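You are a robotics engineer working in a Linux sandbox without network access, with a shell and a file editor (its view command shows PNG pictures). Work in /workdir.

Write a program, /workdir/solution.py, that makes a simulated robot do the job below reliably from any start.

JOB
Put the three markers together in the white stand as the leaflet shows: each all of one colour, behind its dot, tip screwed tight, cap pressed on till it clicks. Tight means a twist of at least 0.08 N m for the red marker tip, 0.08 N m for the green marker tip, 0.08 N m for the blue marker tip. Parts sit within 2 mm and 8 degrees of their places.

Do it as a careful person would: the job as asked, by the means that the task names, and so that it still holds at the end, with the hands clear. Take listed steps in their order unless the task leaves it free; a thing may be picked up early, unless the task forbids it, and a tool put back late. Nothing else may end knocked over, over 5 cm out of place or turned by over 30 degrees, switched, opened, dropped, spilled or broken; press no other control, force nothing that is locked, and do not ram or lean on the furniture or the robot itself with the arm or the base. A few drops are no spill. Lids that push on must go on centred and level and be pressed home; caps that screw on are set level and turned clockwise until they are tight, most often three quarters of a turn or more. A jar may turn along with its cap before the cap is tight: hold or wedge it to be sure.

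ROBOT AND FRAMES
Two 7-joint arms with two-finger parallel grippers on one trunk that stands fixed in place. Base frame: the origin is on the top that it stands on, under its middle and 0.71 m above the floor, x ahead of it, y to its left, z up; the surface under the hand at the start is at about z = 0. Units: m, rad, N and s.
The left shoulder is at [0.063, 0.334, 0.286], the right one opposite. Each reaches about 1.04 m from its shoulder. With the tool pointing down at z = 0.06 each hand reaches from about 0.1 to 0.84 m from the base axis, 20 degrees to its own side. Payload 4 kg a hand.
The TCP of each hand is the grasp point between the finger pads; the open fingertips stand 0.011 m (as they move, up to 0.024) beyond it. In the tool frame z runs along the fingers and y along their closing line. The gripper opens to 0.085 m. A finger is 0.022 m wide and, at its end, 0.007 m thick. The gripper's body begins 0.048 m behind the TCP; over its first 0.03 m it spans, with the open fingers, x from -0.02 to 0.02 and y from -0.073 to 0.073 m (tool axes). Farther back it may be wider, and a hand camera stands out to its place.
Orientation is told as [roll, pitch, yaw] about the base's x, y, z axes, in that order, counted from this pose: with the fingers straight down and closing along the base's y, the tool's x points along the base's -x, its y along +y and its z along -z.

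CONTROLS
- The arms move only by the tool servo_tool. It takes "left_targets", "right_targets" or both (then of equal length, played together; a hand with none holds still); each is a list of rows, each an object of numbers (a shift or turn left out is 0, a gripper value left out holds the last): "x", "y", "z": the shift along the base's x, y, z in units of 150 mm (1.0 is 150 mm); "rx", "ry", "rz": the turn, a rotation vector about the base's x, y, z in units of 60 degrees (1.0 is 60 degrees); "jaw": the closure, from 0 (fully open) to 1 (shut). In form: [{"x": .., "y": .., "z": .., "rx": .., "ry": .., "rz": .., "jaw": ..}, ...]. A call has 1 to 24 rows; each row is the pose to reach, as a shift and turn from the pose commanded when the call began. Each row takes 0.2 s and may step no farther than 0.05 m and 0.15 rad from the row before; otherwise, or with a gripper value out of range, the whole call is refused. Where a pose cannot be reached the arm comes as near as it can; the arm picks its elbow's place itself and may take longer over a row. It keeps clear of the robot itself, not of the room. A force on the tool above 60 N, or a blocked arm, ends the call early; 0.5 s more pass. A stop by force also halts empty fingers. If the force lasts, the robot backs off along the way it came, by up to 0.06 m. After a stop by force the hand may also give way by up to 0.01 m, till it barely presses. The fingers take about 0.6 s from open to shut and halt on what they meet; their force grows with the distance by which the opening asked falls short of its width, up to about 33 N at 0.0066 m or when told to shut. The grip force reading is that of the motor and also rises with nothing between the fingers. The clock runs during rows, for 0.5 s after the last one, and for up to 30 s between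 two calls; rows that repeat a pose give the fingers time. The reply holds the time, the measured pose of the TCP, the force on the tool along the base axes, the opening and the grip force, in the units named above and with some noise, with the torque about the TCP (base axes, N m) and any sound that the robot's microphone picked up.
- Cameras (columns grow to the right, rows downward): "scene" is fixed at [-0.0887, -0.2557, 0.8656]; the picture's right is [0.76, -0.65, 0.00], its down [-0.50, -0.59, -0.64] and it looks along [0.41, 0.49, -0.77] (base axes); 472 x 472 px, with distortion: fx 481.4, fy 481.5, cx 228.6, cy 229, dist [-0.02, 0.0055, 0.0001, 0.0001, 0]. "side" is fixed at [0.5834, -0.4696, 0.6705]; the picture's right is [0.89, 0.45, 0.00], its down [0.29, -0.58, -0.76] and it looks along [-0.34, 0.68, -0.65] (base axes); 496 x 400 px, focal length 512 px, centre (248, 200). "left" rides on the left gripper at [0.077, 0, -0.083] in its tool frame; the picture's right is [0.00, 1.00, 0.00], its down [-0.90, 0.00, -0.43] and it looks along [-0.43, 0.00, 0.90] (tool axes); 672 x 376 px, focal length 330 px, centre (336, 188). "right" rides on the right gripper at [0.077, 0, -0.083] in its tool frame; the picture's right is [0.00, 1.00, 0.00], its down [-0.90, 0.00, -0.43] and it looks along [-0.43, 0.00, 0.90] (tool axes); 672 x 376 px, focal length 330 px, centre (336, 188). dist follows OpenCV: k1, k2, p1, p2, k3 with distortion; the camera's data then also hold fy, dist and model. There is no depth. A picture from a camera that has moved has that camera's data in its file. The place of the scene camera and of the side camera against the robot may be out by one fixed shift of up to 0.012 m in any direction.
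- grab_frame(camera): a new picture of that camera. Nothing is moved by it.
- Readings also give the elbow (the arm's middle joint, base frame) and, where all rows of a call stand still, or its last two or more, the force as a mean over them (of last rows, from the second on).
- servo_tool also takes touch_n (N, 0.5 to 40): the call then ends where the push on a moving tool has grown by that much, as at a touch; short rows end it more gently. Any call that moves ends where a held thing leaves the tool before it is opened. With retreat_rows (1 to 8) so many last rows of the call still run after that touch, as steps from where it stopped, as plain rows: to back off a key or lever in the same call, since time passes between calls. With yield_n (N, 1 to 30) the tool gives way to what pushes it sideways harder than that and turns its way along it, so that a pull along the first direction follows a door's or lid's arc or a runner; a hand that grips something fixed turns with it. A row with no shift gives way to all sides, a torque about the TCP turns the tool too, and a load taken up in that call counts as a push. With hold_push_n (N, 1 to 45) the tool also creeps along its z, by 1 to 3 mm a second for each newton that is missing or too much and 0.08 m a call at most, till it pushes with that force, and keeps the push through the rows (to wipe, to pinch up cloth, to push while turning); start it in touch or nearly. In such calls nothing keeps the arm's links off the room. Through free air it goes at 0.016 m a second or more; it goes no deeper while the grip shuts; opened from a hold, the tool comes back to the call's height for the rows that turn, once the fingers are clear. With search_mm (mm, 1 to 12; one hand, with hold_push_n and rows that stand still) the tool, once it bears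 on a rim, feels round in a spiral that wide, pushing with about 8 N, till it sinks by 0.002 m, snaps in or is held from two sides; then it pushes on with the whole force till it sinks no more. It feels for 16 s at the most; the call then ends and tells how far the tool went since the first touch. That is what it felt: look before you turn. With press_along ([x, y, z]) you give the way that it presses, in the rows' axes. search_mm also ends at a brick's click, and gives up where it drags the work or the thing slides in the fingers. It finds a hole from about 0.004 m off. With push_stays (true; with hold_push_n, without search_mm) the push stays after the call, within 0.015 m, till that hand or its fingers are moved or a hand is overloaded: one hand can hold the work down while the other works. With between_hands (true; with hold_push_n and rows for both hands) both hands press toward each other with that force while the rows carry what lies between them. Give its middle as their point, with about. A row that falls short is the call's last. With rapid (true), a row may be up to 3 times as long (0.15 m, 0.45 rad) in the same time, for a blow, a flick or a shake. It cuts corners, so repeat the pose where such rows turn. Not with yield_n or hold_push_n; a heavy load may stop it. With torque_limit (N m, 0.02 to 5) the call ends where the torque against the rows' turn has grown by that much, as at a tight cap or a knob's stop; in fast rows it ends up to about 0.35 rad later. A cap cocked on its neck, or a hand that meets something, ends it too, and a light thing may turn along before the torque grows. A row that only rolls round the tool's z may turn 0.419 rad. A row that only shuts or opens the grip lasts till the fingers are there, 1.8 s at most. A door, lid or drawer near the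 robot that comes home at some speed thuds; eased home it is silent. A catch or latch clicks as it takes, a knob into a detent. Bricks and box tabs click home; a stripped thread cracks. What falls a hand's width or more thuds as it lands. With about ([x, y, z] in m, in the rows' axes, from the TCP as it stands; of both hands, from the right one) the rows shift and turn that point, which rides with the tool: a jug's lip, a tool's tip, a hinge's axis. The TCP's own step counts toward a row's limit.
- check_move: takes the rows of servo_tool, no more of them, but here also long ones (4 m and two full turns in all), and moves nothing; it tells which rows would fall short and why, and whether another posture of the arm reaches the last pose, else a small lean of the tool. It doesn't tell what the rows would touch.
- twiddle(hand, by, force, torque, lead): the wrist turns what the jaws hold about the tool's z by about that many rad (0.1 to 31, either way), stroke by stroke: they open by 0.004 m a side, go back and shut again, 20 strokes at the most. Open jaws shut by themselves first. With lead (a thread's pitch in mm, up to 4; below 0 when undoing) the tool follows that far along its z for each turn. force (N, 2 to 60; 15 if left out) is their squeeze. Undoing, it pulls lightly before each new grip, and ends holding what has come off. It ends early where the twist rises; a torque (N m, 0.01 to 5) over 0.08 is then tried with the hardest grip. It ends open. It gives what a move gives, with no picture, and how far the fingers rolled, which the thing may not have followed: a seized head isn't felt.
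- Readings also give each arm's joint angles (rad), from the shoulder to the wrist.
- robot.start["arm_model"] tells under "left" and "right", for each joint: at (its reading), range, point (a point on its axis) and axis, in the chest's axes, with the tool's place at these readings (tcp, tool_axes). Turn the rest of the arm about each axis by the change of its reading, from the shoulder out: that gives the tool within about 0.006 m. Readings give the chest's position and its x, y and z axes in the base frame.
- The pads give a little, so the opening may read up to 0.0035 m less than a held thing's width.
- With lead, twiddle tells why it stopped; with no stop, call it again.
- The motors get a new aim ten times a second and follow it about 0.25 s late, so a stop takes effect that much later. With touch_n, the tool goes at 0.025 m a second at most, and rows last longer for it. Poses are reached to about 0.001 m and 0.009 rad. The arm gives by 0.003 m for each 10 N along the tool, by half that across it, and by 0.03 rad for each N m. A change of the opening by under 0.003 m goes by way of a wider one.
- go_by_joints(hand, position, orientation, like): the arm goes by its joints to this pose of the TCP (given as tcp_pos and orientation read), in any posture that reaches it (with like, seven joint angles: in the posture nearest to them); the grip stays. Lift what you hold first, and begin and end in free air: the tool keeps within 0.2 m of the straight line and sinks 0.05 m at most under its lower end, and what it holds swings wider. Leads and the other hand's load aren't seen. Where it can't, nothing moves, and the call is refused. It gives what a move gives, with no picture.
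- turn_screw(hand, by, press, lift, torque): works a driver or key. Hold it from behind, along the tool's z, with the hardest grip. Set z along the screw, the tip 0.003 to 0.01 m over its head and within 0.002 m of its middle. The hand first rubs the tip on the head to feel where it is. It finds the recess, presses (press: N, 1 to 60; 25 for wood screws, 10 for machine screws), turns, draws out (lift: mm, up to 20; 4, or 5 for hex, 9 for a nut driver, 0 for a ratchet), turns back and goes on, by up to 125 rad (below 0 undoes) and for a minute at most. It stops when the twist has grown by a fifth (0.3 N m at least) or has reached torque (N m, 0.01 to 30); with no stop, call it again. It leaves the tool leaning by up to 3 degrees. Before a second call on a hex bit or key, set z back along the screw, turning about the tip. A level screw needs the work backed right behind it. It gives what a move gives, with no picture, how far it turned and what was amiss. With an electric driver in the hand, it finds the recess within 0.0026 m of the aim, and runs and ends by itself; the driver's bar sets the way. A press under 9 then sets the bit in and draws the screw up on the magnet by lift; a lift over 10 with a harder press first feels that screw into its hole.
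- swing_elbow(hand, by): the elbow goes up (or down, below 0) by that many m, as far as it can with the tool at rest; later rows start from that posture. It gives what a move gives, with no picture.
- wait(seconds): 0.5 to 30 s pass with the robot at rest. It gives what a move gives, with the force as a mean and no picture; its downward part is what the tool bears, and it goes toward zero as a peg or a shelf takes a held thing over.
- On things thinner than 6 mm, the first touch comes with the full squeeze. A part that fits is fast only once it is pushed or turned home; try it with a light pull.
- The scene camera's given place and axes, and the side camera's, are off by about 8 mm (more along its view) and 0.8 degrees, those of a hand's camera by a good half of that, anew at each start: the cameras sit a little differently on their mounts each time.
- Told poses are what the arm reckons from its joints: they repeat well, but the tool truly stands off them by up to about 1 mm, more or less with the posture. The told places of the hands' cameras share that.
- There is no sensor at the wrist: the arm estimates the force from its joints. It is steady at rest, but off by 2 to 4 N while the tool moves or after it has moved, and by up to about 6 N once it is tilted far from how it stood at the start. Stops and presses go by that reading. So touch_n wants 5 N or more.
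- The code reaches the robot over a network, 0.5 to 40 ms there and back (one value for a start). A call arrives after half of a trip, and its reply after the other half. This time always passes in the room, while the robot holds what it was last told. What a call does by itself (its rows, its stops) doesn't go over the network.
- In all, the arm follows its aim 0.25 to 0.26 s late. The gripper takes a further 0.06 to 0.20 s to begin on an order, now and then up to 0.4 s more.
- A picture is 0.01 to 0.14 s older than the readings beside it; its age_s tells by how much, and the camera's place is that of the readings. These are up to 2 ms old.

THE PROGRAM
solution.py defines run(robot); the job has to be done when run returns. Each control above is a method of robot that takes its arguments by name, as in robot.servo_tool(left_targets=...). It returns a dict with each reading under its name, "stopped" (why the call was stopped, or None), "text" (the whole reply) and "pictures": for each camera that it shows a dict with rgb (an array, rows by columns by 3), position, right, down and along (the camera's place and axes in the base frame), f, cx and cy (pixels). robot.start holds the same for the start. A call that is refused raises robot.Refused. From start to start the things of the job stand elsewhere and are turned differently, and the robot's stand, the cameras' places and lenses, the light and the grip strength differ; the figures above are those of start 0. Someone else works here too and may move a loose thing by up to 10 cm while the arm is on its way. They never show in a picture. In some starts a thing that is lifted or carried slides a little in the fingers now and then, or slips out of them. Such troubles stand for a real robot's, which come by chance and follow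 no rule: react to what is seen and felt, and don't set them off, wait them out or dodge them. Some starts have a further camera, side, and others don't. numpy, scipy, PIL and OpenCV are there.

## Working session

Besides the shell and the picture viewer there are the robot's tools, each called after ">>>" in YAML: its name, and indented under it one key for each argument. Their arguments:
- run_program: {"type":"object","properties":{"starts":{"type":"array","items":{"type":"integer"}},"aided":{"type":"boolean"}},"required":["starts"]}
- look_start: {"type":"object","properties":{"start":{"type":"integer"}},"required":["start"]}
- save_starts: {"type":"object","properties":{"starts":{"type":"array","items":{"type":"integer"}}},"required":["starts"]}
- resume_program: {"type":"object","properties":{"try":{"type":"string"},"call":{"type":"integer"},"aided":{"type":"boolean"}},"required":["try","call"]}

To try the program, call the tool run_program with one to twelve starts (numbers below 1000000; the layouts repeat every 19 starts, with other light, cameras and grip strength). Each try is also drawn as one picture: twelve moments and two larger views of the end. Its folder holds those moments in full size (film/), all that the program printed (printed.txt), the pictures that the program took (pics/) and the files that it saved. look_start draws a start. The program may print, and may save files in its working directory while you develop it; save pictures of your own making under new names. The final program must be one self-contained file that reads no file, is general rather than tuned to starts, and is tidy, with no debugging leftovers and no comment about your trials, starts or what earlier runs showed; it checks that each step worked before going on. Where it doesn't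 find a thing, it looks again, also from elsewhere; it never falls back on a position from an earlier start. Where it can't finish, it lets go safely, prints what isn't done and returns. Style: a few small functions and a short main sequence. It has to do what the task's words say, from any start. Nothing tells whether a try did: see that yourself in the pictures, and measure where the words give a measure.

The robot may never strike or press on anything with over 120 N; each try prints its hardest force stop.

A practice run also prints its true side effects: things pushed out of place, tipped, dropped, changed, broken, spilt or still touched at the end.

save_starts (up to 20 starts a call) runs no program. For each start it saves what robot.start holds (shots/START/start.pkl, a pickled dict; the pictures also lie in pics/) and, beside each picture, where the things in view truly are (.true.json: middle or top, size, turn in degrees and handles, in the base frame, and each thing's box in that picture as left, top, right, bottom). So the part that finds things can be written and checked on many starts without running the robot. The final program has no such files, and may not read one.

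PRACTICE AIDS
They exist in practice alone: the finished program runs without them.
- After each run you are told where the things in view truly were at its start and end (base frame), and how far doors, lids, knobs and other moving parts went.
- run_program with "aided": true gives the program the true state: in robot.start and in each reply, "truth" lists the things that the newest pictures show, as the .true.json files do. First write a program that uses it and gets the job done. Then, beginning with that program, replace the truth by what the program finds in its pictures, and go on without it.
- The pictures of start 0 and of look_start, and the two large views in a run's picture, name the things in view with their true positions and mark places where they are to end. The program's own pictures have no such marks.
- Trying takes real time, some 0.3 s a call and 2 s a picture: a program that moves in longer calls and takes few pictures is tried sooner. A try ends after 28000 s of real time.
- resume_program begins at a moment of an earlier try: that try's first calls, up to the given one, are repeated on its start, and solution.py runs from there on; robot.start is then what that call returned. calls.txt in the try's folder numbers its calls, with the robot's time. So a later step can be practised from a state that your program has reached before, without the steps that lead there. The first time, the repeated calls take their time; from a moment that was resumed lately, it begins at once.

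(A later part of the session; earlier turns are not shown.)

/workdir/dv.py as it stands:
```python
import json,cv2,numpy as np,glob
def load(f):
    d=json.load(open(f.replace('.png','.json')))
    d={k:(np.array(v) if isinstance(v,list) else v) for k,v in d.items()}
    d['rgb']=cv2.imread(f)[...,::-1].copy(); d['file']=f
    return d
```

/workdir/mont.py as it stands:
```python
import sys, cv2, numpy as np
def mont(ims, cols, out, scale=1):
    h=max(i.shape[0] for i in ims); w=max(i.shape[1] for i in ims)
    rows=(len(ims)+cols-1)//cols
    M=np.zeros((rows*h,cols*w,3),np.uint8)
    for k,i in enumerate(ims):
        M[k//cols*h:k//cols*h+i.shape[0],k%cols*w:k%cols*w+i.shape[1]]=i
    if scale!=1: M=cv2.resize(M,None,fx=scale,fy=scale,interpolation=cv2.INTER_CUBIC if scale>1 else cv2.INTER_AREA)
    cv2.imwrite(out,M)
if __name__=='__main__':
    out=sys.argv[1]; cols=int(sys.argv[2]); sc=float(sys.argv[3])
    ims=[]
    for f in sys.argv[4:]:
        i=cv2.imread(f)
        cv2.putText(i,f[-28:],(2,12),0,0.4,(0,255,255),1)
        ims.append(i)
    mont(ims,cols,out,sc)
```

```bash
cd /workdir && cat src/n_scene.py src/o_look.py src/p_plan.py
```

```text
# ---------------------------------------------------------------- what is known of the table

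MOST_TRIES = 15
MARGINS = ((0.0, 40), (0.002, 8), (0.005, 3), (0.010, 1), (0.018, 0.4))


class Scene:
    """The hands, the stand, the parts, and maps of what else is on the table."""

    def __init__(self, robot):
        self.hands = [Hand(robot, side) for side in ("left", "right")]
        self.stand = Thing("stand")
        self.parts = [Thing(kind, colour, lost=True) for kind in STEPS for colour in COLOURS]
        self.heights, self.clutter = np.zeros((2, *MAP_SHAPE), np.float32)

    def things(self, *left_out):
        """The things whose places are known, without the cartridges that a tip hides."""
        hidden = [marker[1] for colour in COLOURS if len(marker := self.marker(colour)) > 2]
        return [thing for thing in [self.stand] + self.parts if not thing.lost and thing not in (*left_out, *hidden)]

    def marker(self, colour):
        """The parts of a colour that are in place, from the barrel on."""
        return [part for part in self.parts if part.colour == colour and part.done]

    def assembly(self):
        return [self.stand] + [part for part in self.parts if part.done]

    def is_due(self, part):
        return len(self.marker(part.colour)) == STEPS.index(part.kind) and part.tries < MOST_TRIES

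    def seat(self, part):
        """Where a part is to end: in its socket, or on the axis of its barrel."""
        seat = self.stand.pose @ frame((0, SOCKET_SIDE[part.colour], SEAT_HEIGHT[part.kind] - STAND_TOP))
        if part.kind != "barrel":
            barrel = self.marker(part.colour)[0]
            seat[:2, 3] = placed(barrel.pose, UP * barrel.size)[:2]
        return seat

    def move_stand(self, pose):
        """Notes the stand's pose, with each finished part squarely on its seat."""
        turns = {part: turn_of(inverse(self.stand.pose) @ part.pose)[2] for part in self.parts if part.done}
        self.stand.pose = pose
        for part, turn in turns.items():
            part.pose = self.seat(part) @ frame(turn=UP * round(turn / (np.pi / 2)) * np.pi / 2)

    def obstacles(self, margin, *left_out):
        """The heights that a hand has to stay above, to keep that far from things."""
        heights = cv2.dilate(np.maximum(self.heights, footprints(self.things(*left_out))), disc(margin))
        return heights + margin * (heights > 0)

    def crowding(self, tools, skin, *left_out):
        """A cost for each pose of a hand that grows as it comes near to things."""
        limits = [(self.obstacles(margin, *left_out), weight) for margin, weight in MARGINS]
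        clutter, costs = cv2.dilate(np.nan_to_num(self.clutter), disc(CELL)), [[]]
        for some in np.array_split(tools, len(tools) // 300 + 1):
            points = placed(some, skin)
            cells, z = cells_of(points), points[..., 2]
            low = clutter[cells] * ramp(z, BOARD_TOP + 0.002, 0.005)
            cost = UNWORKABLE * (z.min(1) < 0.002) + 15 * low.max(1) + 0.3 * low.sum(1)
            for heights, weight in limits:
                count = (z < heights[cells]).sum(1)
                cost += weight * ((count > 0) + 0.01 * count)
            costs.append(cost)
        return np.concatenate(costs)

    def call(self, hand):
        """Parks the other hand, so that this one can work."""
        for other in self.hands:
            if other is not hand or (hand.is_wound_up() and not hand.load):
                other.park()
        hand.parked = False

    def nearest_hand(self, point):
        """The hand that reaches above a point with the most ease."""
        return min(self.hands, key=lambda hand: hand.strain(hand.rolled_at((*point[:2], 0.15), 180)) + hand.parked)


def crossing_height(scene, hand, end, opening):
    """The height at which the hand and its load pass over everything, and past its own shoulder."""
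    skin = hand_skin(opening)
    if hand.load:
        skin = np.vstack([skin, *(placed(hand.load_in_tool, points) for _, points, _ in SHAPES[hand.load.kind])])
    steps = np.array([hand.pose] + hand.path([end], step=0.02, turn_step=0.2))
    points, wrist = placed(steps, skin), hand.to_wrist(steps)
    floor = np.maximum(scene.obstacles(0.02, hand.load)[cells_of(points)], 0.115)
    over_things = (floor - points[..., 2]).max(1)
    past_shoulder = np.sqrt(np.maximum(0.3 ** 2 - length(wrist[:, :2]) ** 2, 0)) - np.abs(wrist[:, 2])
    return min((steps[:, 2, 3] + np.maximum(over_things, past_shoulder * (length(wrist) < 0.3))).max(), 0.38)


def travel(scene, hand, pose, opening=None):
    """Takes a hand up, across and down to a pose."""
    scene.call(hand)
    height = crossing_height(scene, hand, pose, max(hand.width, opening or 0))
    hand.rise(height)
    hand.move(raised(pose, height), opening)
    if pose[2, 3] < height - 3 * MM:
        hand.move(pose)


# ---------------------------------------------------------------- looking around

# Each station: x, y toward the hand's own side, z, and the forward pitch of the fingers.
STATIONS = ((0.38, 0.25, 0.33, 0), (0.2, 0.25, 0.33, 0), (0.2, 0.06, 0.33, 0), (0.38, 0.06, 0.33, 0), (0.42, 0.12, 0.38, 40))
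# Each look at the stand for calibration: the wrist's roll, z and pitch.
CALIBRATION_LOOKS = ((50, 0.17, 0), (120, 0.17, -20), (190, 0.17, 0), (260, 0.15, 0))


def station_views(scene, hand, stations, sidesteps=(0.0,), roll=42):
    scene.call(hand)
    hand.rise(CLEAR_HEIGHT)
    views = []
    for (x, y, z, pitch), sidestep in itertools.product(stations, sidesteps):
        hand.move(hand.rolled_at((x, y * hand.outward, z), roll, pitch) @ frame((0, sidestep, 0)), FULL_OPENING)
        views.append(hand.look())
    return views


def sighted_stand(views):
    """The stand's pose from the last of the views that shows its dots, or None."""
    return next((stand_pose_from(view, dots) for view in views[::-1] if (dots := find_dots(view)) is not None), None)


def calibrate_hand(scene, hand, views):
    """Finds the stand, and from it the errors of this arm and its camera. Returns the views that it took."""
    for attempt in range(4):
        if attempt:
            views = station_views(scene, hand, STATIONS[:4], roll=42 + 70 * attempt)
        if (pose := sighted_stand(views)) is None:
            continue
        close = []
        hand.move(hand.rolled_at((*pose[:2, 3], 0.3), CALIBRATION_LOOKS[0][0]))
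        for roll, height, pitch in CALIBRATION_LOOKS:
            hand.move(hand.rolled_at((*pose[:2, 3], height + 0.02 * attempt), roll + 10 * attempt, pitch))
            close.append(hand.look())
        if found := calibrate(views + close) or calibrate(close):
            hand.mount_error, pose = found
            if scene.stand.pose is None or length(pose[:2, 3] - scene.stand.pose[:2, 3]) > 0.007:
                scene.stand.pose = shifted(pose, UP * (STAND_TOP - pose[2, 3]))
            hand.offset = scene.stand.pose[:3, 3] - pose[:3, 3]
            return close
    raise Trouble("the stand was not found")


def recognise(scene, views):
    """Searches the views for the lost parts, the clearest first."""
    for least, kind in itertools.product((0.62, CONVINCING), ("barrel", "cartridge", "cap", "tip")):
        for part in scene.parts:
            if part.lost and part.kind == kind:
                search(views, part, scene.things(), scene.stand, least)


def survey(scene):
    """Calibrates both cameras, finds the stand and the parts, and maps the table."""
    pairs, close = [], []
    for hand in scene.hands:
        views = station_views(scene, hand, STATIONS, sidesteps=(-0.022, 0.022))
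        close += calibrate_hand(scene, hand, views)
        pairs += zip(views[::2], views[1::2])
    views = [view for pair in pairs for view in pair] + close
    for view in views:
        view.mount()
    recognise(scene, [view for view, _ in pairs if length(tool_lean(view.tool)) < 0.1] + close)
    if any(part.lost for part in scene.parts):
        search_everywhere(scene)
    scene.clutter = clutter_map(views, scene.things())
    scene.heights = height_map([DepthPicture(*pair) for pair in pairs], scene.things())
    for middle, radius in [(np.zeros(3), 0.085)] + [(hand.shoulder, 0.052) for hand in scene.hands]:
        scene.heights[length(MAP_POINTS[..., :2] - middle[:2]) < radius] = 0.3


def views_around(scene, point, rolls=(60, 180, 300)):
    spot = np.clip(point[:2], (0.2, -0.4), (0.46, 0.4))
    hand, views = scene.nearest_hand(spot), []
    for roll in rolls if hand.outward * hand.roll(hand.pose) % (2 * np.pi) < np.pi else rolls[::-1]:
        travel(scene, hand, hand.rolled_at((*spot, 0.27), roll), None if hand.load else FULL_OPENING)
        views.append(hand.look())
    return views


def follow_stand(scene, views):
    """Fits the stand with all that is in it, and tells whether the views bear that out."""
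    pose = sighted_stand(views)
    moved = pose is not None and length(dot_places(pose) - dot_places(scene.stand.pose)).max() > 0.004
    scene.move_stand(pose if moved else scene.stand.pose)
    shown = [thing for thing in scene.assembly() if thing in scene.things()]
    fit(views, shown, (3, 3, 0, 0, 0, 2), scene.things(*shown))
    scene.move_stand(scene.stand.pose)
    return max(np.prod(likeness(views, thing, scene.things(thing))) for thing in shown) > CONVINCING


def notice_changes(scene, views):
    """Marks as lost each loose part that the views should show and do not."""
    for part in scene.things(*scene.assembly(), *(hand.load for hand in scene.hands)):
        score, shown = likeness(views, part, scene.things(part))
        if shown == 1 and score < 0.15:
            trial = part.at(part.pose, part.sunk_to)
            part.lost = settle(views, trial, scene.things(part)) < CONVINCING
            part.pose = part.pose if part.lost else trial.pose


def seen_at_seat(scene, views, part):
    """Tells whether the views show a part at or just above its seat, and if so notes its pose."""
    trial, others = part.at(part.pose if part.done else scene.seat(part), SUNK_TO[part.kind]), scene.things(part)
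    if part.kind == "cartridge":
        top = placed(trial.pose, ring(88, 4))
        seen = np.mean([looked_up(view.masks[WHITE] * view.open_air, view.pixels(top)) for view in views]) > 0.6 * FULL
    else:
        fit(views, [trial], (1, 1, 3, 0.3, 0.3, 0), others)
        seen = np.prod(likeness(views, trial, others)) > CONVINCING
    if seen:
        part.pose, part.sunk_to = trial.pose, trial.sunk_to
    part.lost = not seen
    return seen


def search_everywhere(scene):
    roll = np.random.uniform(40, 100)
    views = [view for hand in scene.hands for view in station_views(scene, hand, STATIONS[:4], roll=roll)]
    notice_changes(scene, views)
    recognise(scene, views)


def find_again(scene, part):
    """Looks for a lost part where it was last seen, then at the stand, then all over the table."""
    part.tries += 1
    for thing in (part, scene.stand):
        if part.lost and thing.pose is not None:
            views = views_around(scene, thing.middle)
            if follow_stand(scene, views) and scene.is_due(part):
                seen_at_seat(scene, views, part)
            notice_changes(scene, views)
            recognise(scene, views)
    if part.lost:
        search_everywhere(scene)
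    if part.lost:
        part.tries += MOST_TRIES // 3
        raise Trouble(f"the {part} was not found")


# ---------------------------------------------------------------- choosing a hand, a grip and a goal

GRIP_HEIGHT = {"barrel": 0.085, "cartridge": 0.095, "tip": 0.0285, "cap": 0.036}
STRAIGHT_UP_TO = {"barrel": 0.088, "cartridge": 0.087, "tip": 0.0155, "cap": 0.038}
YAWS = np.arange(24) * 15 * DEG
DETOUR_COST = 8


@dataclass
class Plan:
    cost: float
    hand: Hand
    part: Thing
    grip: np.ndarray  # the tool's pose in the part's frame
    goal: np.ndarray  # the part's pose in the frame of its seat if the plan is final, else in the base frame
    final: bool

    def goal_pose(self, scene):
        return scene.seat(self.part) @ self.goal if self.final else self.goal


def opening_for(part):
    return 2 * RADIUS[part.kind] + 0.009


def top_grip(part):
    return frame(UP * GRIP_HEIGHT[part.kind]) @ FINGERS_DOWN


def ranked_plans(scene, part, spins, grips, goals, costs, final):
    """The best plans for each hand, out of all pairs of a grip (with its spin about the part) and a goal."""
    origin = scene.seat(part) if final else np.eye(4)
    picks, puts = part.pose @ spins @ grips, origin @ goals @ grips[:, None]
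    hands = [hand for hand in scene.hands if hand.load] or scene.hands
    totals = []
    for hand in hands:
        rolls = hand.roll(picks)[:, None]
        turning = 0.25 * np.abs(hand.roll(puts) - rolls) + 0.1 * np.abs(rolls - hand.roll(hand.pose))
        totals.append(costs + (not hand.load) * hand.strain(picks)[:, None] + hand.strain(puts) + turning + hand.parked)
    worth = np.min(totals, axis=0) < UNWORKABLE
    crowding = np.zeros(worth.shape)
    crowding[worth] = scene.crowding(puts[worth], hand_skin(opening_for(part)), part, *scene.marker(part.colour) * final)
    plans = []
    for hand, total in zip(hands, totals + crowding + np.random.uniform(0, 0.5 * part.tries + 0.01, worth.shape)):
        for grip in np.argsort(total.min(1))[:5]:
            plans += [Plan(total[grip, goal], hand, part, spins[grip] @ grips[grip], goals[goal] @ inverse(spins[grip]), final)
                      for goal in np.argsort(total[grip])[[0, 3]] if total[grip, goal] < UNWORKABLE]
    return plans


def top_grip_costs(scene, part):
    return scene.crowding(part.pose @ spun(YAWS) @ top_grip(part), hand_skin(opening_for(part)), part)


def final_plans(scene, part):
    """Plans that take an upright part to its seat, with the camera and a barrel's label toward the dots."""
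    costs = top_grip_costs(scene, part)[:, None] + 0.75 * (1 - np.cos(YAWS))
    if part.kind == "barrel":
        twist = np.subtract.outer(np.arange(24), np.arange(24))
        costs += 3 * (twist != 0) + UNWORKABLE * (twist % 6 != 0)
    return ranked_plans(scene, part, spun(YAWS), np.tile(top_grip(part), (24, 1, 1)), spun(YAWS), costs, True)


def side_grips(scene, part):
    """The best grip for each spin about a part and each pitch against its axis: spins, grips and costs."""
    ways = box(np.r_[-150:-29:15, 30:151:15] * DEG, np.arange(0, part.size, 0.006), np.arange(0.010, 0.036, 0.003))
    grips = np.array([frame(UP * height, (0, pitch, 0)) @ FINGERS_DOWN @ frame(-UP * back) for pitch, height, back in ways])
    line = box([0], [0], np.arange(MM, STRAIGHT_UP_TO[part.kind], MM))
    if part.kind == "barrel":
        line = np.vstack([box((-0.008, 0.008), [0], np.arange(0.003, 0.018, MM)), line])
    x, _, z = np.moveaxis(placed(inverse(grips), line), -1, 0)
    bite = (np.abs(x) < 0.010) * (z > -0.012) * ramp(z, 0.023, 0.017)
    sound = (bite.sum(1) > 4) & ~((np.abs(x) < 0.035) & (z < -0.035)).any(1)
    on_foot = (part.kind == "barrel") & (bite[:, line[:, 2] < 0.021].sum(1) > 0)
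    skin = hand_skin(opening_for(part))
    can_stand = (placed(grips, skin)[..., 2].min(1) > 0.003) & (np.abs(ways[:, 0]) < 61 * DEG)
    weakness = 25 / np.maximum(bite.sum(1), 1) + 20 * np.abs(ways[:, 1] - part.size / 2)
    level = np.arctan2(part.pose[2, 1], part.pose[2, 0])
    rolls = np.arange(-165, 181, 15) if abs(part.pose[2, 2]) > 0.7 else (0, 180, -20, 20, 160, -160, -40, 40, 140, -140)
    best = []
    for roll, spin in zip(rolls, spun(level + np.array(rolls) * DEG)):
        picks = part.pose @ spin @ grips
        usable = sound & ~(on_foot & (roll % 180 != 0)) & (picks[:, 2, 2] < -0.45) & (picks[:, 2, 3] > 0.015)
        costs = np.full(len(grips), 2.0 * UNWORKABLE)
        costs[usable] = scene.crowding(picks[usable], skin, part) + weakness[usable] + 3 * abs(np.sin(roll * DEG))
        for pitch in np.unique(ways[:, 0]):
            number = np.argmin(costs + DETOUR_COST * ~can_stand + UNWORKABLE * 9 * (ways[:, 0] != pitch))
            strain = min(hand.strain(picks[number]) for hand in scene.hands)
            best.append((costs[number] + strain + DETOUR_COST * ~can_stand[number], spin, grips[number], costs[number]))
    return map(np.array, zip(*[entry[1:] for entry in sorted(best, key=lambda entry: entry[0])[:16]]))


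def standing_up_costs(scene, part, poses):
    """For each lying pose of a part, the cost of the slanting grip that would stand it up from there."""
    grips = frame(UP * part.size / 2, (0, -45 * DEG, 0)) @ FINGERS_DOWN @ frame(-UP * 0.022) @ spun((0, np.pi))
    picks = (poses[:, None] @ grips).reshape(-1, 4, 4)
    costs = np.min([hand.strain(picks) for hand in scene.hands], axis=0) + scene.crowding(picks, hand_skin(opening_for(part)), part)
    return np.minimum(costs.reshape(-1, 2).min(1), 2 * DETOUR_COST)


def free_goals(scene, part):
    """Poses for a part, upright or lying, on bare table near it, and their costs."""
    taken = (np.nan_to_num(scene.clutter, nan=1) > 0.3) | (scene.obstacles(0.015, part) > 0)
    room = cv2.distanceTransform(np.uint8(~taken), cv2.DIST_L2, 5) * CELL
    spots = box(np.arange(0.16, 0.56, 0.035), np.arange(-0.45, 0.46, 0.035), [0])
    spots = spots[np.min([length(spots[:, :2] - hand.shoulder[:2]) for hand in scene.hands], axis=0) > 0.27]
    rooms = room[cells_of(spots)]
    costs = 3 * length(spots - part.middle * (1, 1, 0)) + 0.06 / (rooms + MM) + UNWORKABLE * (rooms < 0.025) + DETOUR_COST
    spots, rooms, costs = (np.repeat(values[np.argsort(costs)[:24]], 12, axis=0) for values in (spots, rooms, costs))
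    yaws = np.tile(YAWS[::2], 24)
    standing = np.array([frame(spot, UP * yaw) for spot, yaw in zip(spots, yaws)])
    lying = np.array([lying_pose(part, spot, yaw) for spot, yaw in zip(spots, yaws)])
    later = DETOUR_COST + standing_up_costs(scene, part, lying) + UNWORKABLE * (rooms < part.size / 2 + 0.012)
    return np.r_[standing, lying, lying @ frame(turn=UP * np.pi)], np.r_[costs, costs + later, costs + later]


def aside_plans(scene, part):
    """Plans that set a part down in the clear, upright if that can be done."""
    holder = next((hand for hand in scene.hands if hand.load is part), None)
    if holder:
        grip = inverse(holder.load_in_tool)
        spins = spun([np.arctan2(-grip[0, 1], grip[1, 1])])
        grips, costs = inverse(spins) @ grip, np.zeros(1)
    else:
        spins, grips, costs = side_grips(scene, part)
        if is_upright(part.pose):
            spins, grips = np.r_[spins, spun(YAWS)], np.r_[grips, np.tile(top_grip(part), (24, 1, 1))]
            costs = np.r_[costs, top_grip_costs(scene, part)]
    goals, goal_costs = free_goals(scene, part)
    return ranked_plans(scene, part, spins, grips, goals, costs[:, None] + goal_costs, False)


def best_plan(scene, parts, final=True):
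    """The cheapest plan for any of the parts that the arm says it can follow."""
    plans = [plan for part in parts if final and is_upright(part.pose) for plan in final_plans(scene, part)]
    if min((plan.cost for plan in plans), default=UNWORKABLE) > 2 * DETOUR_COST:
        plans += [plan for part in parts for plan in aside_plans(scene, part)]
    for plan in sorted(plans, key=lambda plan: plan.cost)[:30]:
        scene.call(plan.hand)
        pick, put = plan.part.pose @ plan.grip, plan.goal_pose(scene) @ plan.grip
        over_pick, over_put = raised(pick, 0.2), raised(shifted(put, UP * 0.12), 0.2)
        fetching = [] if plan.hand.load else [over_pick, pick]
        if plan.hand.can_follow(raised(plan.hand.pose, 0.2), *fetching, over_pick, over_put, put):
            return plan
    for part in parts:
        part.tries += 1
    raise Trouble(f"no way was found to move the {parts[0]}")
```

```bash
cd /workdir && cat src/s_skills.py src/w_main.py src/dev.py src/fault.py
```

```text
# ---------------------------------------------------------------- handling one part

# Above the goal: where a part may first touch, where the hand aims, and up to where it counts as in.
DEPTHS = {"barrel": (0.018, -0.002, 0.009), "cartridge": (0.077, 0.008, 0.03), "tip": (0.021, 0.001, 0.008),
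          "cap": (0.034, -0.008, 0.008), "table": (BOARD_TOP, -0.0015, 0.02)}
PUSH = {"barrel": 14, "cartridge": 8, "tip": 8, "cap": 12, "table": 8}
THREAD_PITCH = 2
THREAD_DEPTH = 0.005
TIGHT_TORQUE = 0.16
STROKE_START = 255 * DEG


def approach(scene, plan):
    """Looks at the part from just above, and tells whether it lies as the plan has it."""
    hand, part = plan.hand, plan.part
    planned = part.pose @ plan.grip
    travel(scene, hand, shifted(planned, UP * 0.08), opening_for(part))
    views, trial = [hand.look()], part.at(part.pose, part.sunk_to)
    if settle(views, trial, scene.things(part), (4, 4, 0.7, 2, 2, 5)) < 0.3:
        part.lost = True
        return False
    part.pose = straightened(trial.pose, 0.7 * part.size) if tilt_of(trial.pose) < 3 * DEG else trial.pose
    change = inverse(planned) @ part.pose @ plan.grip
    return length(change[:3, 3]) < 0.005 and length(turn_of(change)) < 10 * DEG


def pick_up(plan):
    hand, part = plan.hand, plan.part
    pick = part.pose @ plan.grip
    hand.go_exactly(shifted(pick, UP * 0.042))
    part.lost = True
    if hand.lower(pick[2, 3])["stopped"] and hand.pose[2, 3] > pick[2, 3] + 0.003:
        raise Trouble(f"the fingers met something at the {part}")
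    hand.grip(0)
    if abs(hand.width - 2 * RADIUS[part.kind]) > 0.004:
        raise Trouble(f"the fingers missed the {part}")
    hand.load, hand.load_in_tool = part, inverse(plan.grip)
    part.lost, part.sunk_to, part.screwed = False, -1.0, 0.0
    hand.move(shifted(hand.pose, UP * 0.03), step=0.015)


def check_hold(hand):
    if hand.width < RADIUS[hand.load.kind]:
        raise Trouble(f"the {hand.load} slipped out of the fingers")


def see_load(scene, hand, views):
    """Finds how the part sits in the fingers, where it may have slid or swung. Tells whether it shows."""
    part, others = hand.load, scene.things(hand.load)
    closing, pads = hand.pose[:3, 1], placed(hand.pose, UP * 0.015)
    best, best_score = None, 0.3
    for slide, swing in itertools.product((0, 0.009), (0, -14 * DEG, 14 * DEG)):
        trial = part.at(frame(pads - UP * slide, closing * swing) @ frame(-pads) @ part.pose)
        axes = np.transpose([np.cross(closing, trial.pose[:3, 2]), closing, trial.pose[:3, 2]])
        fit(views, [trial], (3, 0.7, 5, 0.5, 5, 10 if part.kind == "barrel" else 0.1), others, (14, 8, 5, 3, 2, 2), axes, pads)
        score = likeness(views, trial, others)[0]
        if score > best_score + 0.03:
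            best, best_score = trial, score
        if best_score > 0.65:
            break
    if best:
        part.pose, hand.load_in_tool = best.pose, inverse(hand.pose) @ best.pose
    return best is not None


def see_seat(scene, part, views):
    """Finds the stand, and the marker that the part goes on, as this hand's camera has them."""
    if not follow_stand(scene, views):
        follow_stand(scene, views_around(scene, scene.stand.pose[:3, 3], (90, 270)))
        return False
    if marker := [thing for thing in scene.marker(part.colour) if thing in scene.things()]:
        fit(views, marker, (1.5, 1.5, 0.2, 0.3, 0.3, 0.1), scene.things(*marker), reaches=(5, 3, 2))
    return True


def put(scene, plan):
    """Lowers the held part to its goal by touch and lets go. Returns the reply of the last move down."""
    hand, part = plan.hand, plan.part
    job = part.kind if plan.final else "table"
    first_touch, aim, slack = DEPTHS[job]
    for _ in range(4):
        travel(scene, hand, shifted(plan.goal_pose(scene) @ inverse(hand.load_in_tool), UP * (first_touch + 0.07)))
        views = [hand.look()]
        check_hold(hand)
        if not see_load(scene, hand, views) and plan.final:
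            raise Trouble(f"the {part} does not show in the fingers")
        if plan.final and not see_seat(scene, part, views):
            continue
        goal = plan.goal_pose(scene)
        tool = goal @ inverse(hand.load_in_tool)
        hand.go_exactly(shifted(tool, UP * (first_touch + 0.005)))
        reply = hand.lower(tool[2, 3] + aim, PUSH[job])
        check_hold(hand)
        if hand.pose[2, 3] < tool[2, 3] + slack:
            hand.load, part.pose = None, shifted(goal, UP * (not plan.final) * max(0, hand.pose[2, 3] - tool[2, 3]))
            hand.grip(opening_for(part))
            return reply
        hand.rise(tool[2, 3] + first_touch + 0.02)
    raise Trouble(f"the {part} did not go in")


def tighten(scene, hand, tip):
    """Screws on the tip that the open fingers stand around."""
    spot = scene.seat(tip)[:3, 3] + UP * (GRIP_HEIGHT["tip"] + THREAD_DEPTH)
    hand.go_exactly(tool_pose(spot, hand.bearing(tool_pose(spot)) + STROKE_START))
    for _ in range(4):
        reply = hand.use("twiddle", by=25, force=15, lead=THREAD_PITCH, torque=TIGHT_TORQUE)
        tip.screwed += reply["fingers rolled"]
        if "torque" in (reply["stopped"] or "") and reply["fingers rolled"] < 0.4:
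            break
    else:
        raise Trouble(f"the {tip} did not get tight")
    if tip.screwed < 0.7 * THREAD_DEPTH / (THREAD_PITCH * MM) * 2 * np.pi:
        hand.use("twiddle", by=-tip.screwed - 2, force=15, lead=-THREAD_PITCH)
        tip.screwed = 0.0
        raise Trouble(f"the {tip} jammed on its thread")


def press_home(scene, hand, cap):
    """Presses on a cap with the shut fingertips."""
    top = scene.seat(cap)[:3, 3] + UP * (cap.size + fingertips(0))
    hand.rise(top[2] + 0.015)
    hand.grip(0)
    hand.go_exactly(tool_pose(top + UP * 0.015, tool_yaw(hand.pose)))
    hand.lower(top[2] - 0.015, 25)


def rests_on_seat(scene, part):
    offset = part.pose[:3, 3] - scene.seat(part)[:3, 3]
    return is_upright(part.pose) and length(offset[:2]) < 0.005 and -0.004 < offset[2] < DEPTHS[part.kind][2] + 0.002


def fasten(scene, hand, part, clicked=False):
    """Finishes a part that rests on its seat, with the hand at it, and takes the hand away."""
    if part.kind == "tip":
        tighten(scene, hand, part)
    elif part.kind == "cap" and not clicked:
        press_home(scene, hand, part)
    part.done, part.sunk_to = True, SUNK_TO[part.kind]
    scene.move_stand(scene.stand.pose)
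    hand.rise(hand.pose[2, 3] + 0.05)


def move_part(scene, parts, final):
    """Puts one of the parts in its place if that is asked for and can be done, else sets it in the clear."""
    for part in parts:
        if final and rests_on_seat(scene, part):
            hand, part.tries = scene.nearest_hand(part.middle), part.tries + 1
            travel(scene, hand, hand.rolled_at((*part.pose[:2, 3], 0.21), 180), opening_for(part))
            return fasten(scene, hand, part)
    plan = best_plan(scene, parts, final)
    plan.part.tries += 1
    if approach(scene, plan):
        pick_up(plan)
        reply = put(scene, plan)
        if plan.final:
            fasten(scene, plan.hand, plan.part, clicked="snap" in reply["text"])
        else:
            plan.hand.rise(plan.hand.pose[2, 3] + 0.05)


def recover(scene):
    """After trouble: sets down what a hand still holds, and takes the hand up."""
    for hand in scene.hands:
        if not hand.parked:
            hand.note(hand.robot.wait(seconds=0.5))
            part = hand.load
            if part and hand.width > RADIUS[part.kind]:
                hand.rise(hand.pose[2, 3] + 0.02)
                put(scene, best_plan(scene, [part], final=False))
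            elif part:
                hand.load, part.lost = None, True
            hand.grip(max(hand.width, 0.035))
            hand.rise(0.2)


def inspect(scene, kind):
    """Looks at the markers from two sides, and takes back each new part that is missing or stands too high."""
    views = views_around(scene, scene.stand.middle, (90, 270))
    follow_stand(scene, views)
    for colour in COLOURS:
        for part in scene.marker(colour)[-1:]:
            if part.kind == kind:
                part.done = seen_at_seat(scene, views, part) and part.pose[2, 3] < SEAT_HEIGHT[kind] + 0.003
    notice_changes(scene, views)


# ---------------------------------------------------------------- the job

MOST_ATTEMPTS = 70


def attempt(scene, action, *arguments):
    """Does one thing and tells whether it went through; if not, says why and makes the hands safe."""
    for number, step in enumerate((lambda: action(scene, *arguments), *[lambda: recover(scene)] * 3)):
        try:
            step()
            return number == 0
        except (Trouble, scene.hands[0].robot.Refused) as trouble:
            print(trouble)
    raise Trouble("the hands could not get clear")


def due_parts(scene):
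    """The parts that the leaflet's earliest open step still needs."""
    due = [part for part in scene.parts if scene.is_due(part)]
    return [part for part in due if part.kind == due[0].kind]


def assemble(scene):
    """Finds what is lost and stands up what lies, then takes the leaflet's steps in their order."""
    if not any(attempt(scene, survey) for _ in range(3)):
        raise Trouble("the table could not be surveyed")
    for _ in range(MOST_ATTEMPTS):
        loose = [part for part in scene.parts if not part.done and part.tries < MOST_TRIES]
        due = due_parts(scene)
        if not due:
            return
        if lost := [part for part in loose if part.lost]:
            attempt(scene, find_again, lost[0])
        elif fallen := [part for part in loose if not is_upright(part.pose)]:
            attempt(scene, move_part, fallen, False)
        elif attempt(scene, move_part, due, True) and all(part.done for part in due):
            attempt(scene, inspect, due[0].kind)


def withdraw(scene):
    """Sets down whatever is still held, and parks both hands."""
    for hand in scene.hands:
        if hand.load:
            hand.lower(0.02)
            hand.load = None
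            hand.grip(hand.width + 0.01)
        hand.park()


def run(robot):
    scene = Scene(robot)
    for stage in (assemble, withdraw):
        try:
            stage(scene)
        except (Trouble, robot.Refused) as trouble:
            print(trouble)
    missing = [str(part) for part in scene.parts if not part.done]
    print("Not done: " + ", ".join(missing) if missing else "All three markers are put together.")

# DEV
import pickle, time
_meta=[]; _truth={}
_NAMES={'barrel':'marker barrel','cartridge':'ink cartridge','tip':'marker tip','cap':'marker cap'}
np.set_printoptions(precision=4,suppress=True,linewidth=200)
def dlog(*a):
    with open('log.txt','a') as f: print(*a,file=f)
def _cmp(th):
    if th.pose is None: return f'{th}: none'
    t=_truth.get('marker stand' if th.kind=='stand' else f'{th.colour} {_NAMES[th.kind]}')
    mid=placed(th.pose,(-0.0065,0,-0.013)) if th.kind=='stand' else th.middle
    s=f'{th}: at {np.round(mid*1000,1)} tilt {tilt_of(th.pose)/DEG:.1f} yaw {np.arctan2(th.pose[1,0],th.pose[0,0])/DEG:.0f}'+(' LOST' if th.lost else '')
    if t: s+=f" | err {np.round((mid-t['centre'])*1000,1)} true tilt {t['tilt']} yaw {wrapped((t['yaw']+90)*DEG)/DEG:.0f}"+('' if t in _truth.get('_now',[]) else ' (old)')
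    return s
_note=Hand.note
def _note2(self,reply):
    self.time=reply['time_s']; return _note(self,reply)
Hand.note=_note2
_due=due_parts
def due_parts(scene):
    return _due(scene) if max(h.time for h in scene.hands)<1700 else []
def dev_wrap(robot):
    for name in ('servo_tool','twiddle','swing_elbow','go_by_joints','check_move'):
        def make(name,f):
            def g(**kw):
                h=kw.get('hand') or ('left' if 'left_targets' in kw else 'right')
                try: r=f(**kw)
                except Exception as e:
                    dlog('      . REFUSED',name,h,e); raise
                extra=[l[:230].replace('the force on the tool changed by as much as was asked; the commanded pose now lies on the row\'s line, as far along as the tool got','TOUCH') for l in r['text'].split('\n') if not l.startswith(('left_','right_','chest','time_s','right joints','left joints'))]
                opts={k:v for k,v in kw.items() if not k.endswith('targets') and k!='hand'}
                if name=='check_move': dlog('      . check',h,extra)
                else: dlog('      .',name.replace('servo_tool','mv'),h[0],r['time_s'],r[h+'_tcp_pos'],[round(a/DEG) for a in r[h+'_orientation']],'F',r[h+'_wrist_force'],'w',r[h+'_grip_width'],'j',*[round(j,1) for j in r[h+'_joint angles']],'ez',round(r[h+'_elbow'][2],2),opts or '',extra or '')
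                return r
            return g
        setattr(robot,name,make(name,getattr(robot,name)))
    grab=robot.grab_frame
    def grab_frame(**kw):
        r=grab(**kw); _truth.update({t['name']:t for t in r.get('truth',[])}); _truth['_now']=r.get('truth',[]); return r
    robot.grab_frame=grab_frame
    init=View.__init__
    def view_init(self,hand,picture):
        init(self,hand,picture); self.number=len(_meta)
        _meta.append(dict({k:v for k,v in picture.items() if k!='rgb'},side=hand.side,pose=hand.pose,width=hand.width,mount=hand.mount_error,offset=hand.offset,time=hand.time,truth=_truth.get('_now',[]),
            things=[(t.kind,t.colour,t.pose,t.sunk_to,t.lost,t.done) for t in ([_S[0].stand]+_S[0].parts if _S else [])]))
        pickle.dump(_meta,open('meta.pkl','wb')); dlog('      . view',self.number)
    View.__init__=view_init
_S=[]
def _hook(name,after,before=None):
    f=globals()[name]
    def g(*a,**k):
        if before: before(*a,**k)
        t=time.process_time()
        try: r=f(*a,**k)
        except Trouble as e:
            dlog('  !!',name,e); raise
        s=after(r,*a,**k)
        if s is not None: dlog(f'  {name} ({time.process_time()-t:.1f}s)',s)
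        return r
    globals()[name]=g
def _lk(scene,views,th):
    s,n=likeness(views,th,scene.things(th)); return f' lk {s:.2f}/{n:.1f}'
def _plan(p,scene,*a,**k):
    pick=p.part.pose@p.grip; put=p.goal_pose(scene)@p.grip
    return f"{p.part} try {p.part.tries} cost {p.cost:.1f} {p.hand.side} final={p.final} pick{pick[:3,3]} roll {p.hand.roll(pick)/DEG:.0f} lean {length(tool_lean(pick))/DEG:.0f} gz {p.grip[2,3]:.3f} put{put[:3,3]} roll {p.hand.roll(put)/DEG:.0f} lean {length(tool_lean(put))/DEG:.0f} goaltilt {tilt_of(p.goal)/DEG:.0f}"
def _survey(r,sc):
    pickle.dump((sc.heights,sc.clutter),open('maps.pkl','wb')); return '\n    '+'\n    '.join(map(_cmp,[sc.stand]+sc.parts))
_last={}
_hook('settle',lambda r,*a,**k:_last.update(settle=r))
_hook('survey',_survey,lambda sc:_S.append(sc))
_hook('best_plan',_plan)
_hook('approach',lambda r,sc,p:f"{r} {_cmp(p.part)} lk {_last['settle']:.2f}")
_hook('see_load',lambda r,sc,h,v:f'{r} '+_cmp(h.load)+_lk(sc,v,h.load)+f' in tool {np.round(h.load_in_tool[:3,3]*1000,1)} axis {np.round(h.load_in_tool[:3,2],3)}')
_hook('see_seat',lambda r,sc,p,v:f'{r} '+' ; '.join(_cmp(t)+_lk(sc,v,t) for t in [sc.stand]+sc.marker(p.colour)[:1]))
_hook('seen_at_seat',lambda r,sc,v,p:f'{r} {_cmp(p)}'+_lk(sc,v,p)+f' off {np.round((p.pose[:3,3]-sc.seat(p)[:3,3])*1000,1) if p.pose is not None else 0}')
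_hook('find_again',lambda r,sc,p:_cmp(p))
_hook('notice_changes',lambda r,sc,v:str([str(p) for p in sc.parts if p.lost]))
_hook('put',lambda r,sc,p:f'{p.part} released')
_hook('pick_up',lambda r,p:None)
_hook('tighten',lambda r,*a:'ok')
_hook('press_home',lambda r,*a:'ok')
_hook('recover',lambda r,*a:'ok')
_hook('inspect',lambda r,sc,k:'done: '+str(sum(p.done for p in sc.parts)))
_run=run
def run(robot):
    dev_wrap(robot); _run(robot); print('time',max(h.time for h in _S[0].hands),'views',len(_meta),'tries',[p.tries for p in _S[0].parts])

# DEV: made-up faults, to exercise the recovery code in practice runs
import os, re
_rng=np.random.default_rng(int((re.findall(r'start(\d+)',os.getcwd()) or [os.getpid()])[-1]))
P_DROP,P_PART,P_STAND=0.17,0.1,0.06
_count={'drop':0}
_travel=travel
def travel(scene,hand,pose,opening=None):
    if hand.load and length(pose[:2,3]-hand.pose[:2,3])>0.04 and _count['drop']<3 and _rng.random()<P_DROP:
        _count['drop']+=1
        scene.call(hand)
        height=crossing_height(scene,hand,pose,hand.width); hand.rise(height)
        steps=hand.path([raised(pose,height)]); k=int(_rng.integers(0,len(steps)))
        dlog('  ** FAULT drop',hand.load,'at',steps[k][:3,3])
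        hand.move(steps[k]); hand.move(steps[min(k+1,len(steps)-1)],0.04); hand.grip(0)
        raise Trouble('made-up slip')
    return _travel(scene,hand,pose,opening)
def _random_move(point,turn):
    a=_rng.uniform(0,2*np.pi); d=_rng.uniform(0.02,0.1)
    return frame(point+d*np.array([np.cos(a),np.sin(a),0]),UP*_rng.uniform(-turn,turn)*DEG)@frame(-point)
_approach=approach
def approach(scene,plan):
    if _rng.random()<P_PART:
        m=_random_move(plan.part.middle,40); plan.part.pose=m@plan.part.pose; dlog('  ** FAULT belief',_cmp(plan.part))
    return _approach(scene,plan)
_put=put
def put(scene,plan):
    if plan.final and _rng.random()<P_STAND:
        m=_random_move(scene.stand.middle,20); m[:3,3]*=1; scene.move_stand(m@scene.stand.pose); dlog('  ** FAULT belief',_cmp(scene.stand))
    return _put(scene,plan)
```

```bash
cd /workdir && ls runs | tail -30 && grep -l "REFUSED" runs/01[34]_*/log.txt; grep -h -B3 -A2 "REFUSED" runs/01[34]_*/log.txt | cut -c1-330 | head -70
```

```text
012_start14
012_start2
012_start3
012_start4
012_start5
012_start6
012_start7
012_start8
013_start19
013_start22
013_start27
013_start28
013_start30
013_start31
013_start34
013_start35
013_start36
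013_start37
013_start41
013_start46
014_start100
014_start101
014_start102
014_start103
014_start104
014_start105
014_start106
014_start107
014_start108
014_start109
runs/014_start100/log.txt
      . mv l 169.0 [0.4743, 0.1942, 0.0561] [-3, -45, -88] F [-0.9, -0.7, -0.3] w 0.026 j -0.4 0.9 -0.3 1.9 -0.9 0.8 -0.7 ez 0.56  
      . mv l 170.2 [0.4739, 0.1944, 0.1798] [-3, -45, -88] F [-1.1, -1.2, -0.4] w 0.026 j -0.4 0.6 -0.2 1.9 -0.8 1.0 -0.9 ez 0.64  
  ** FAULT drop green barrel at [0.4671 0.1583 0.1811]
      . REFUSED servo_tool left row 2 steps farther than a row can; nothing moved
      . mv l 172.0 [0.4734, 0.194, 0.1999] [-3, -45, -88] F [-1.0, -1.0, -0.5] w 0.026 j -0.4 0.6 -0.2 1.9 -0.8 1.1 -0.9 ez 0.65  
      . check left ['every row is in reach']
```

```bash
cd /workdir && cat tmp/ed.py lab.py tmp/r1.py tmp/p2.py; ls tmp
```

```text
def sub(f,a,b):
    f='/workdir/src/'+f; s=open(f).read(); assert s.count(a)==1,(f,s.count(a),a); open(f,'w').write(s.replace(a,b))
def between(f,a,b,new):
    """replace from the start of a up to (not including) b; b=None: to the end"""
    f='/workdir/src/'+f; s=open(f).read(); i=s.index(a); j=s.index(b,i+1) if b else len(s); open(f,'w').write(s[:i]+new+s[j:])
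"""offline helpers"""
import pickle,sys,glob,os,time
import numpy as np
np.set_printoptions(precision=3,suppress=True,linewidth=200)
for _f in sorted(glob.glob('/workdir/src/[a-w]_*.py')): exec(compile(open(_f).read(),_f,'exec'))
from mont import mont
class FakeHand:
    def __init__(s,side='right'): s.mount_error=np.eye(4); s.side=side; s.offset=np.zeros(3)
def views_of(s,folder='data'):
    D=pickle.load(open(f'/workdir/{folder}/{s}.pkl','rb')); H={}; V=[]; T={}
    for d in D:
        h=H.setdefault(d['side'],FakeHand(d['side']))
        h.pose=d['pose']; h.width=d['width']; v=View(h,d); v.rgb=d['rgb']; v.tag=d['tag']; V.append(v)
        T.update({t['name']:t for t in d['truth']})
    return V,T
def calibrated(s,folder='data'):
    V,T=views_of(s,folder)
    for side in {v.hand.side for v in V}:
        W=[v for v in V if v.hand.side==side]
        e,st=calibrate(W)
        W[0].hand.mount_error=e; [v.mount() for v in W]
    return V,T,st
NAMES={'barrel':'marker barrel','cartridge':'ink cartridge','tip':'marker tip','cap':'marker cap'}
def true_things(T):
    out=[]
    for c in COLOURS:
        for k,n in NAMES.items():
            t=T[f'{c} {n}']; th=Thing(k,c); th.tilt=t['tilt']
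            th.pose=frame(t['centre'],UP*(t['yaw']+90)*DEG)@frame((0,0,-th.size/2)); out.append(th)
    return out
def overlay(view,things,scale=4,crop=None,pad=14,others=(),marks=True):
    im=cv2.resize((np.clip(view.rgb*view.gains*0.62,0,1)**0.85*255).astype(np.uint8)[...,::-1],None,fx=scale,fy=scale,interpolation=cv2.INTER_CUBIC)
    own=[p for t in things for p in outlines(view,t)]
    E=visible_edges(view,own,[p for t in others for p in outlines(view,t)])
    if len(E) and marks:
        for e in E:
            cv2.circle(im,tuple(np.rint((e[3:5]+0.5)*scale-0.5).astype(int).tolist()),1 if scale>2 else 0,(0,255,255),-1)
    if crop:
        c=(view.pixels(things[0].middle)+0.5)*scale
        im=cv2.getRectSubPix(im,crop,(float(c[0]),float(c[1])))
    return im
from dv import load as load_pic
CAM_IN_TOOL=np.eye(4); CAM_IN_TOOL[:3,:3]=Rotation.from_matrix(np.array([[0,1,0],[-0.9013,0,-0.4332],[-0.4332,0,0.9013]]).T).as_matrix(); CAM_IN_TOOL[:3,3]=(0.077,0,-0.083)
def file_view(f,mount=np.eye(4),width=0.085):
    d=load_pic(f); h=FakeHand(); h.width=width; h.mount_error=mount
    told=frame(d['position'],Rotation.from_matrix(np.transpose([d['right'],d['down'],d['along']])).as_rotvec())
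    h.pose=told@inverse(CAM_IN_TOOL); v=View(h,d); v.rgb=d['rgb']; return v
def run_views(folder):
    M=pickle.load(open(folder+'/meta.pkl','rb')); fs=[f for f in sorted(glob.glob(folder+'/pics/*.png'),key=lambda f:int(os.path.basename(f).split('_')[0])) if not os.path.basename(f).startswith('000_')]
    H={}; V=[]; T={}
    for d,f in zip(M,fs[-len(M):]):
        h=H.setdefault(d['side'],FakeHand(d['side'])); h.pose=d['pose']; h.width=d['width']; h.mount_error=d['mount']
        d=dict(d,rgb=cv2.imread(f)[...,::-1]); v=View(h,d); v.rgb=d['rgb']; v.file=f; v.truth={t['name']:t for t in d['truth']}; V.append(v); T.update(v.truth)
    return V,T
# replay of the survey's recognition
from lab import *
class FakeRobot:
    class Refused(Exception): pass
    def __init__(s,n): s.start=pickle.load(open(f'/workdir/shots/{n%19}/start.pkl','rb'))
NM={'barrel':'marker barrel','cartridge':'ink cartridge','tip':'marker tip','cap':'marker cap'}
def scene_at(M,k,s=0):
    sc=Scene(FakeRobot(s))
    for t,(kind,col,pose,sunk,lost,done) in zip([sc.stand]+sc.parts,M[k]['things']): t.pose,t.sunk_to,t.lost,t.done=pose,sunk,lost,done
    return sc
def load(folder,upto=None):
    M=pickle.load(open(folder+'/meta.pkl','rb')); fs=[f for f in sorted(glob.glob(folder+'/pics/*.png'),key=lambda f:int(os.path.basename(f).split('_')[0])) if not os.path.basename(f).startswith('000_')]
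    fs=fs[-len(M):] if len(fs)>=len(M) else fs
    def view(k,mount=None):
        d=M[k]; h=FakeHand(d['side']); h.pose=d['pose']; h.width=d['width']; h.mount_error=d['mount'] if mount is None else mount; h.offset=d.get('offset',np.zeros(3))
        d=dict(d,rgb=cv2.imread(fs[k])[...,::-1]); v=View(h,d); v.rgb=d['rgb']; v.truth={t['name']:t for t in d['truth']}; return v
    return M,view
def err(p,T):
    t=T.get(f'{p.colour} {NM[p.kind]}')
    return 'LOST' if p.lost else f"{np.round((p.middle-t['centre'])*1000,1) if t else None} tilt {tilt_of(p.pose)/DEG:.0f}"
if __name__=='__main__':
  for folder in sys.argv[1:]:
    M,view=load(folder); mounts={d['side']:d['mount'] for d in M[28:]}
    V=[view(k,mounts.get(M[k]['side'])) for k in range(28)]; T={}
    for v in V: T.update(v.truth)
    sc=Scene(FakeRobot(0)); sc.stand.pose=M[28]['things'][0][2]
    W=[V[k] for k in (0,2,4,6,14,16,18,20,10,11,12,13,24,25,26,27)]
    t=time.time(); recognise(sc,W); print(folder,time.time()-t)
    for p in sc.parts: print('  ',p,err(p,T),'' if p.lost else np.round(likeness(W,p,sc.things(p)),2))
# replay of planning from a logged view: stand up everything that lies
exec(open('tmp/r1.py').read().split("if __name__")[0])
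def describe(p,scene):
    pick=p.part.pose@p.grip; put=p.goal_pose(scene)@p.grip
    return f"{p.part} {p.cost:.1f} {p.hand.side[0]} final={p.final} pick{pick[:3,3]} roll {p.hand.roll(pick)/DEG:.0f} lean {length(tool_lean(pick))/DEG:.0f} grip z {p.grip[2,3]:.3f} put{put[:3,3]} roll {p.hand.roll(put)/DEG:.0f} lean {length(tool_lean(put))/DEG:.0f} goaltilt {tilt_of(p.goal)/DEG:.0f} axis {p.goal[:3,2]}"
for folder in sys.argv[1:]:
    M,view=load(folder); sc=scene_at(M,28); sc.heights,sc.clutter=pickle.load(open(folder+'/maps.pkl','rb')); print(folder)
    while parts:=[p for p in sc.parts if not is_upright(p.pose) and p.tries<6]:
        t=time.time(); plans=sorted([q for p in parts for q in aside_plans(sc,p)],key=lambda p:p.cost)
        if not plans: print('NO PLAN',parts[0]); break
        p=plans[0]; print('  ',describe(p,sc),f'{time.time()-t:.1f}s'); p.part.pose=p.goal; p.part.tries+=1; p.part.sunk_to=-1
a.png
a.txt
b.png
b.txt
b1.py
b2.py
col.py
crop.py
dims.py
e1.py
e2.py
e3.py
e4.py
e5.py
e6.py
ed.py
m.png
map12.pkl
map15.pkl
map17.pkl
map5.pkl
mount0.pkl
mv.py
o1
p1.py
p2.py
r1.py
r2.py
r3.py
r4.py
r5.py
run5.sh
s1.py
s2.py
s3.py
scene0.pkl
scene1.pkl
scene10.pkl
scene11.pkl
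scene12.pkl
scene13.pkl
scene14.pkl
scene15.pkl
scene16.pkl
scene17.pkl
scene18.pkl
scene2.pkl
scene3.pkl
scene4.pkl
scene5.pkl
scene6.pkl
scene7.pkl
scene8.pkl
scene9.pkl
st.py
t1.py
t2.py
t3.py
t4.py
t5.py
t6.py
t7.py
t8.py
t9.py
v1.py
v2.py
v7.py
v8.py
```

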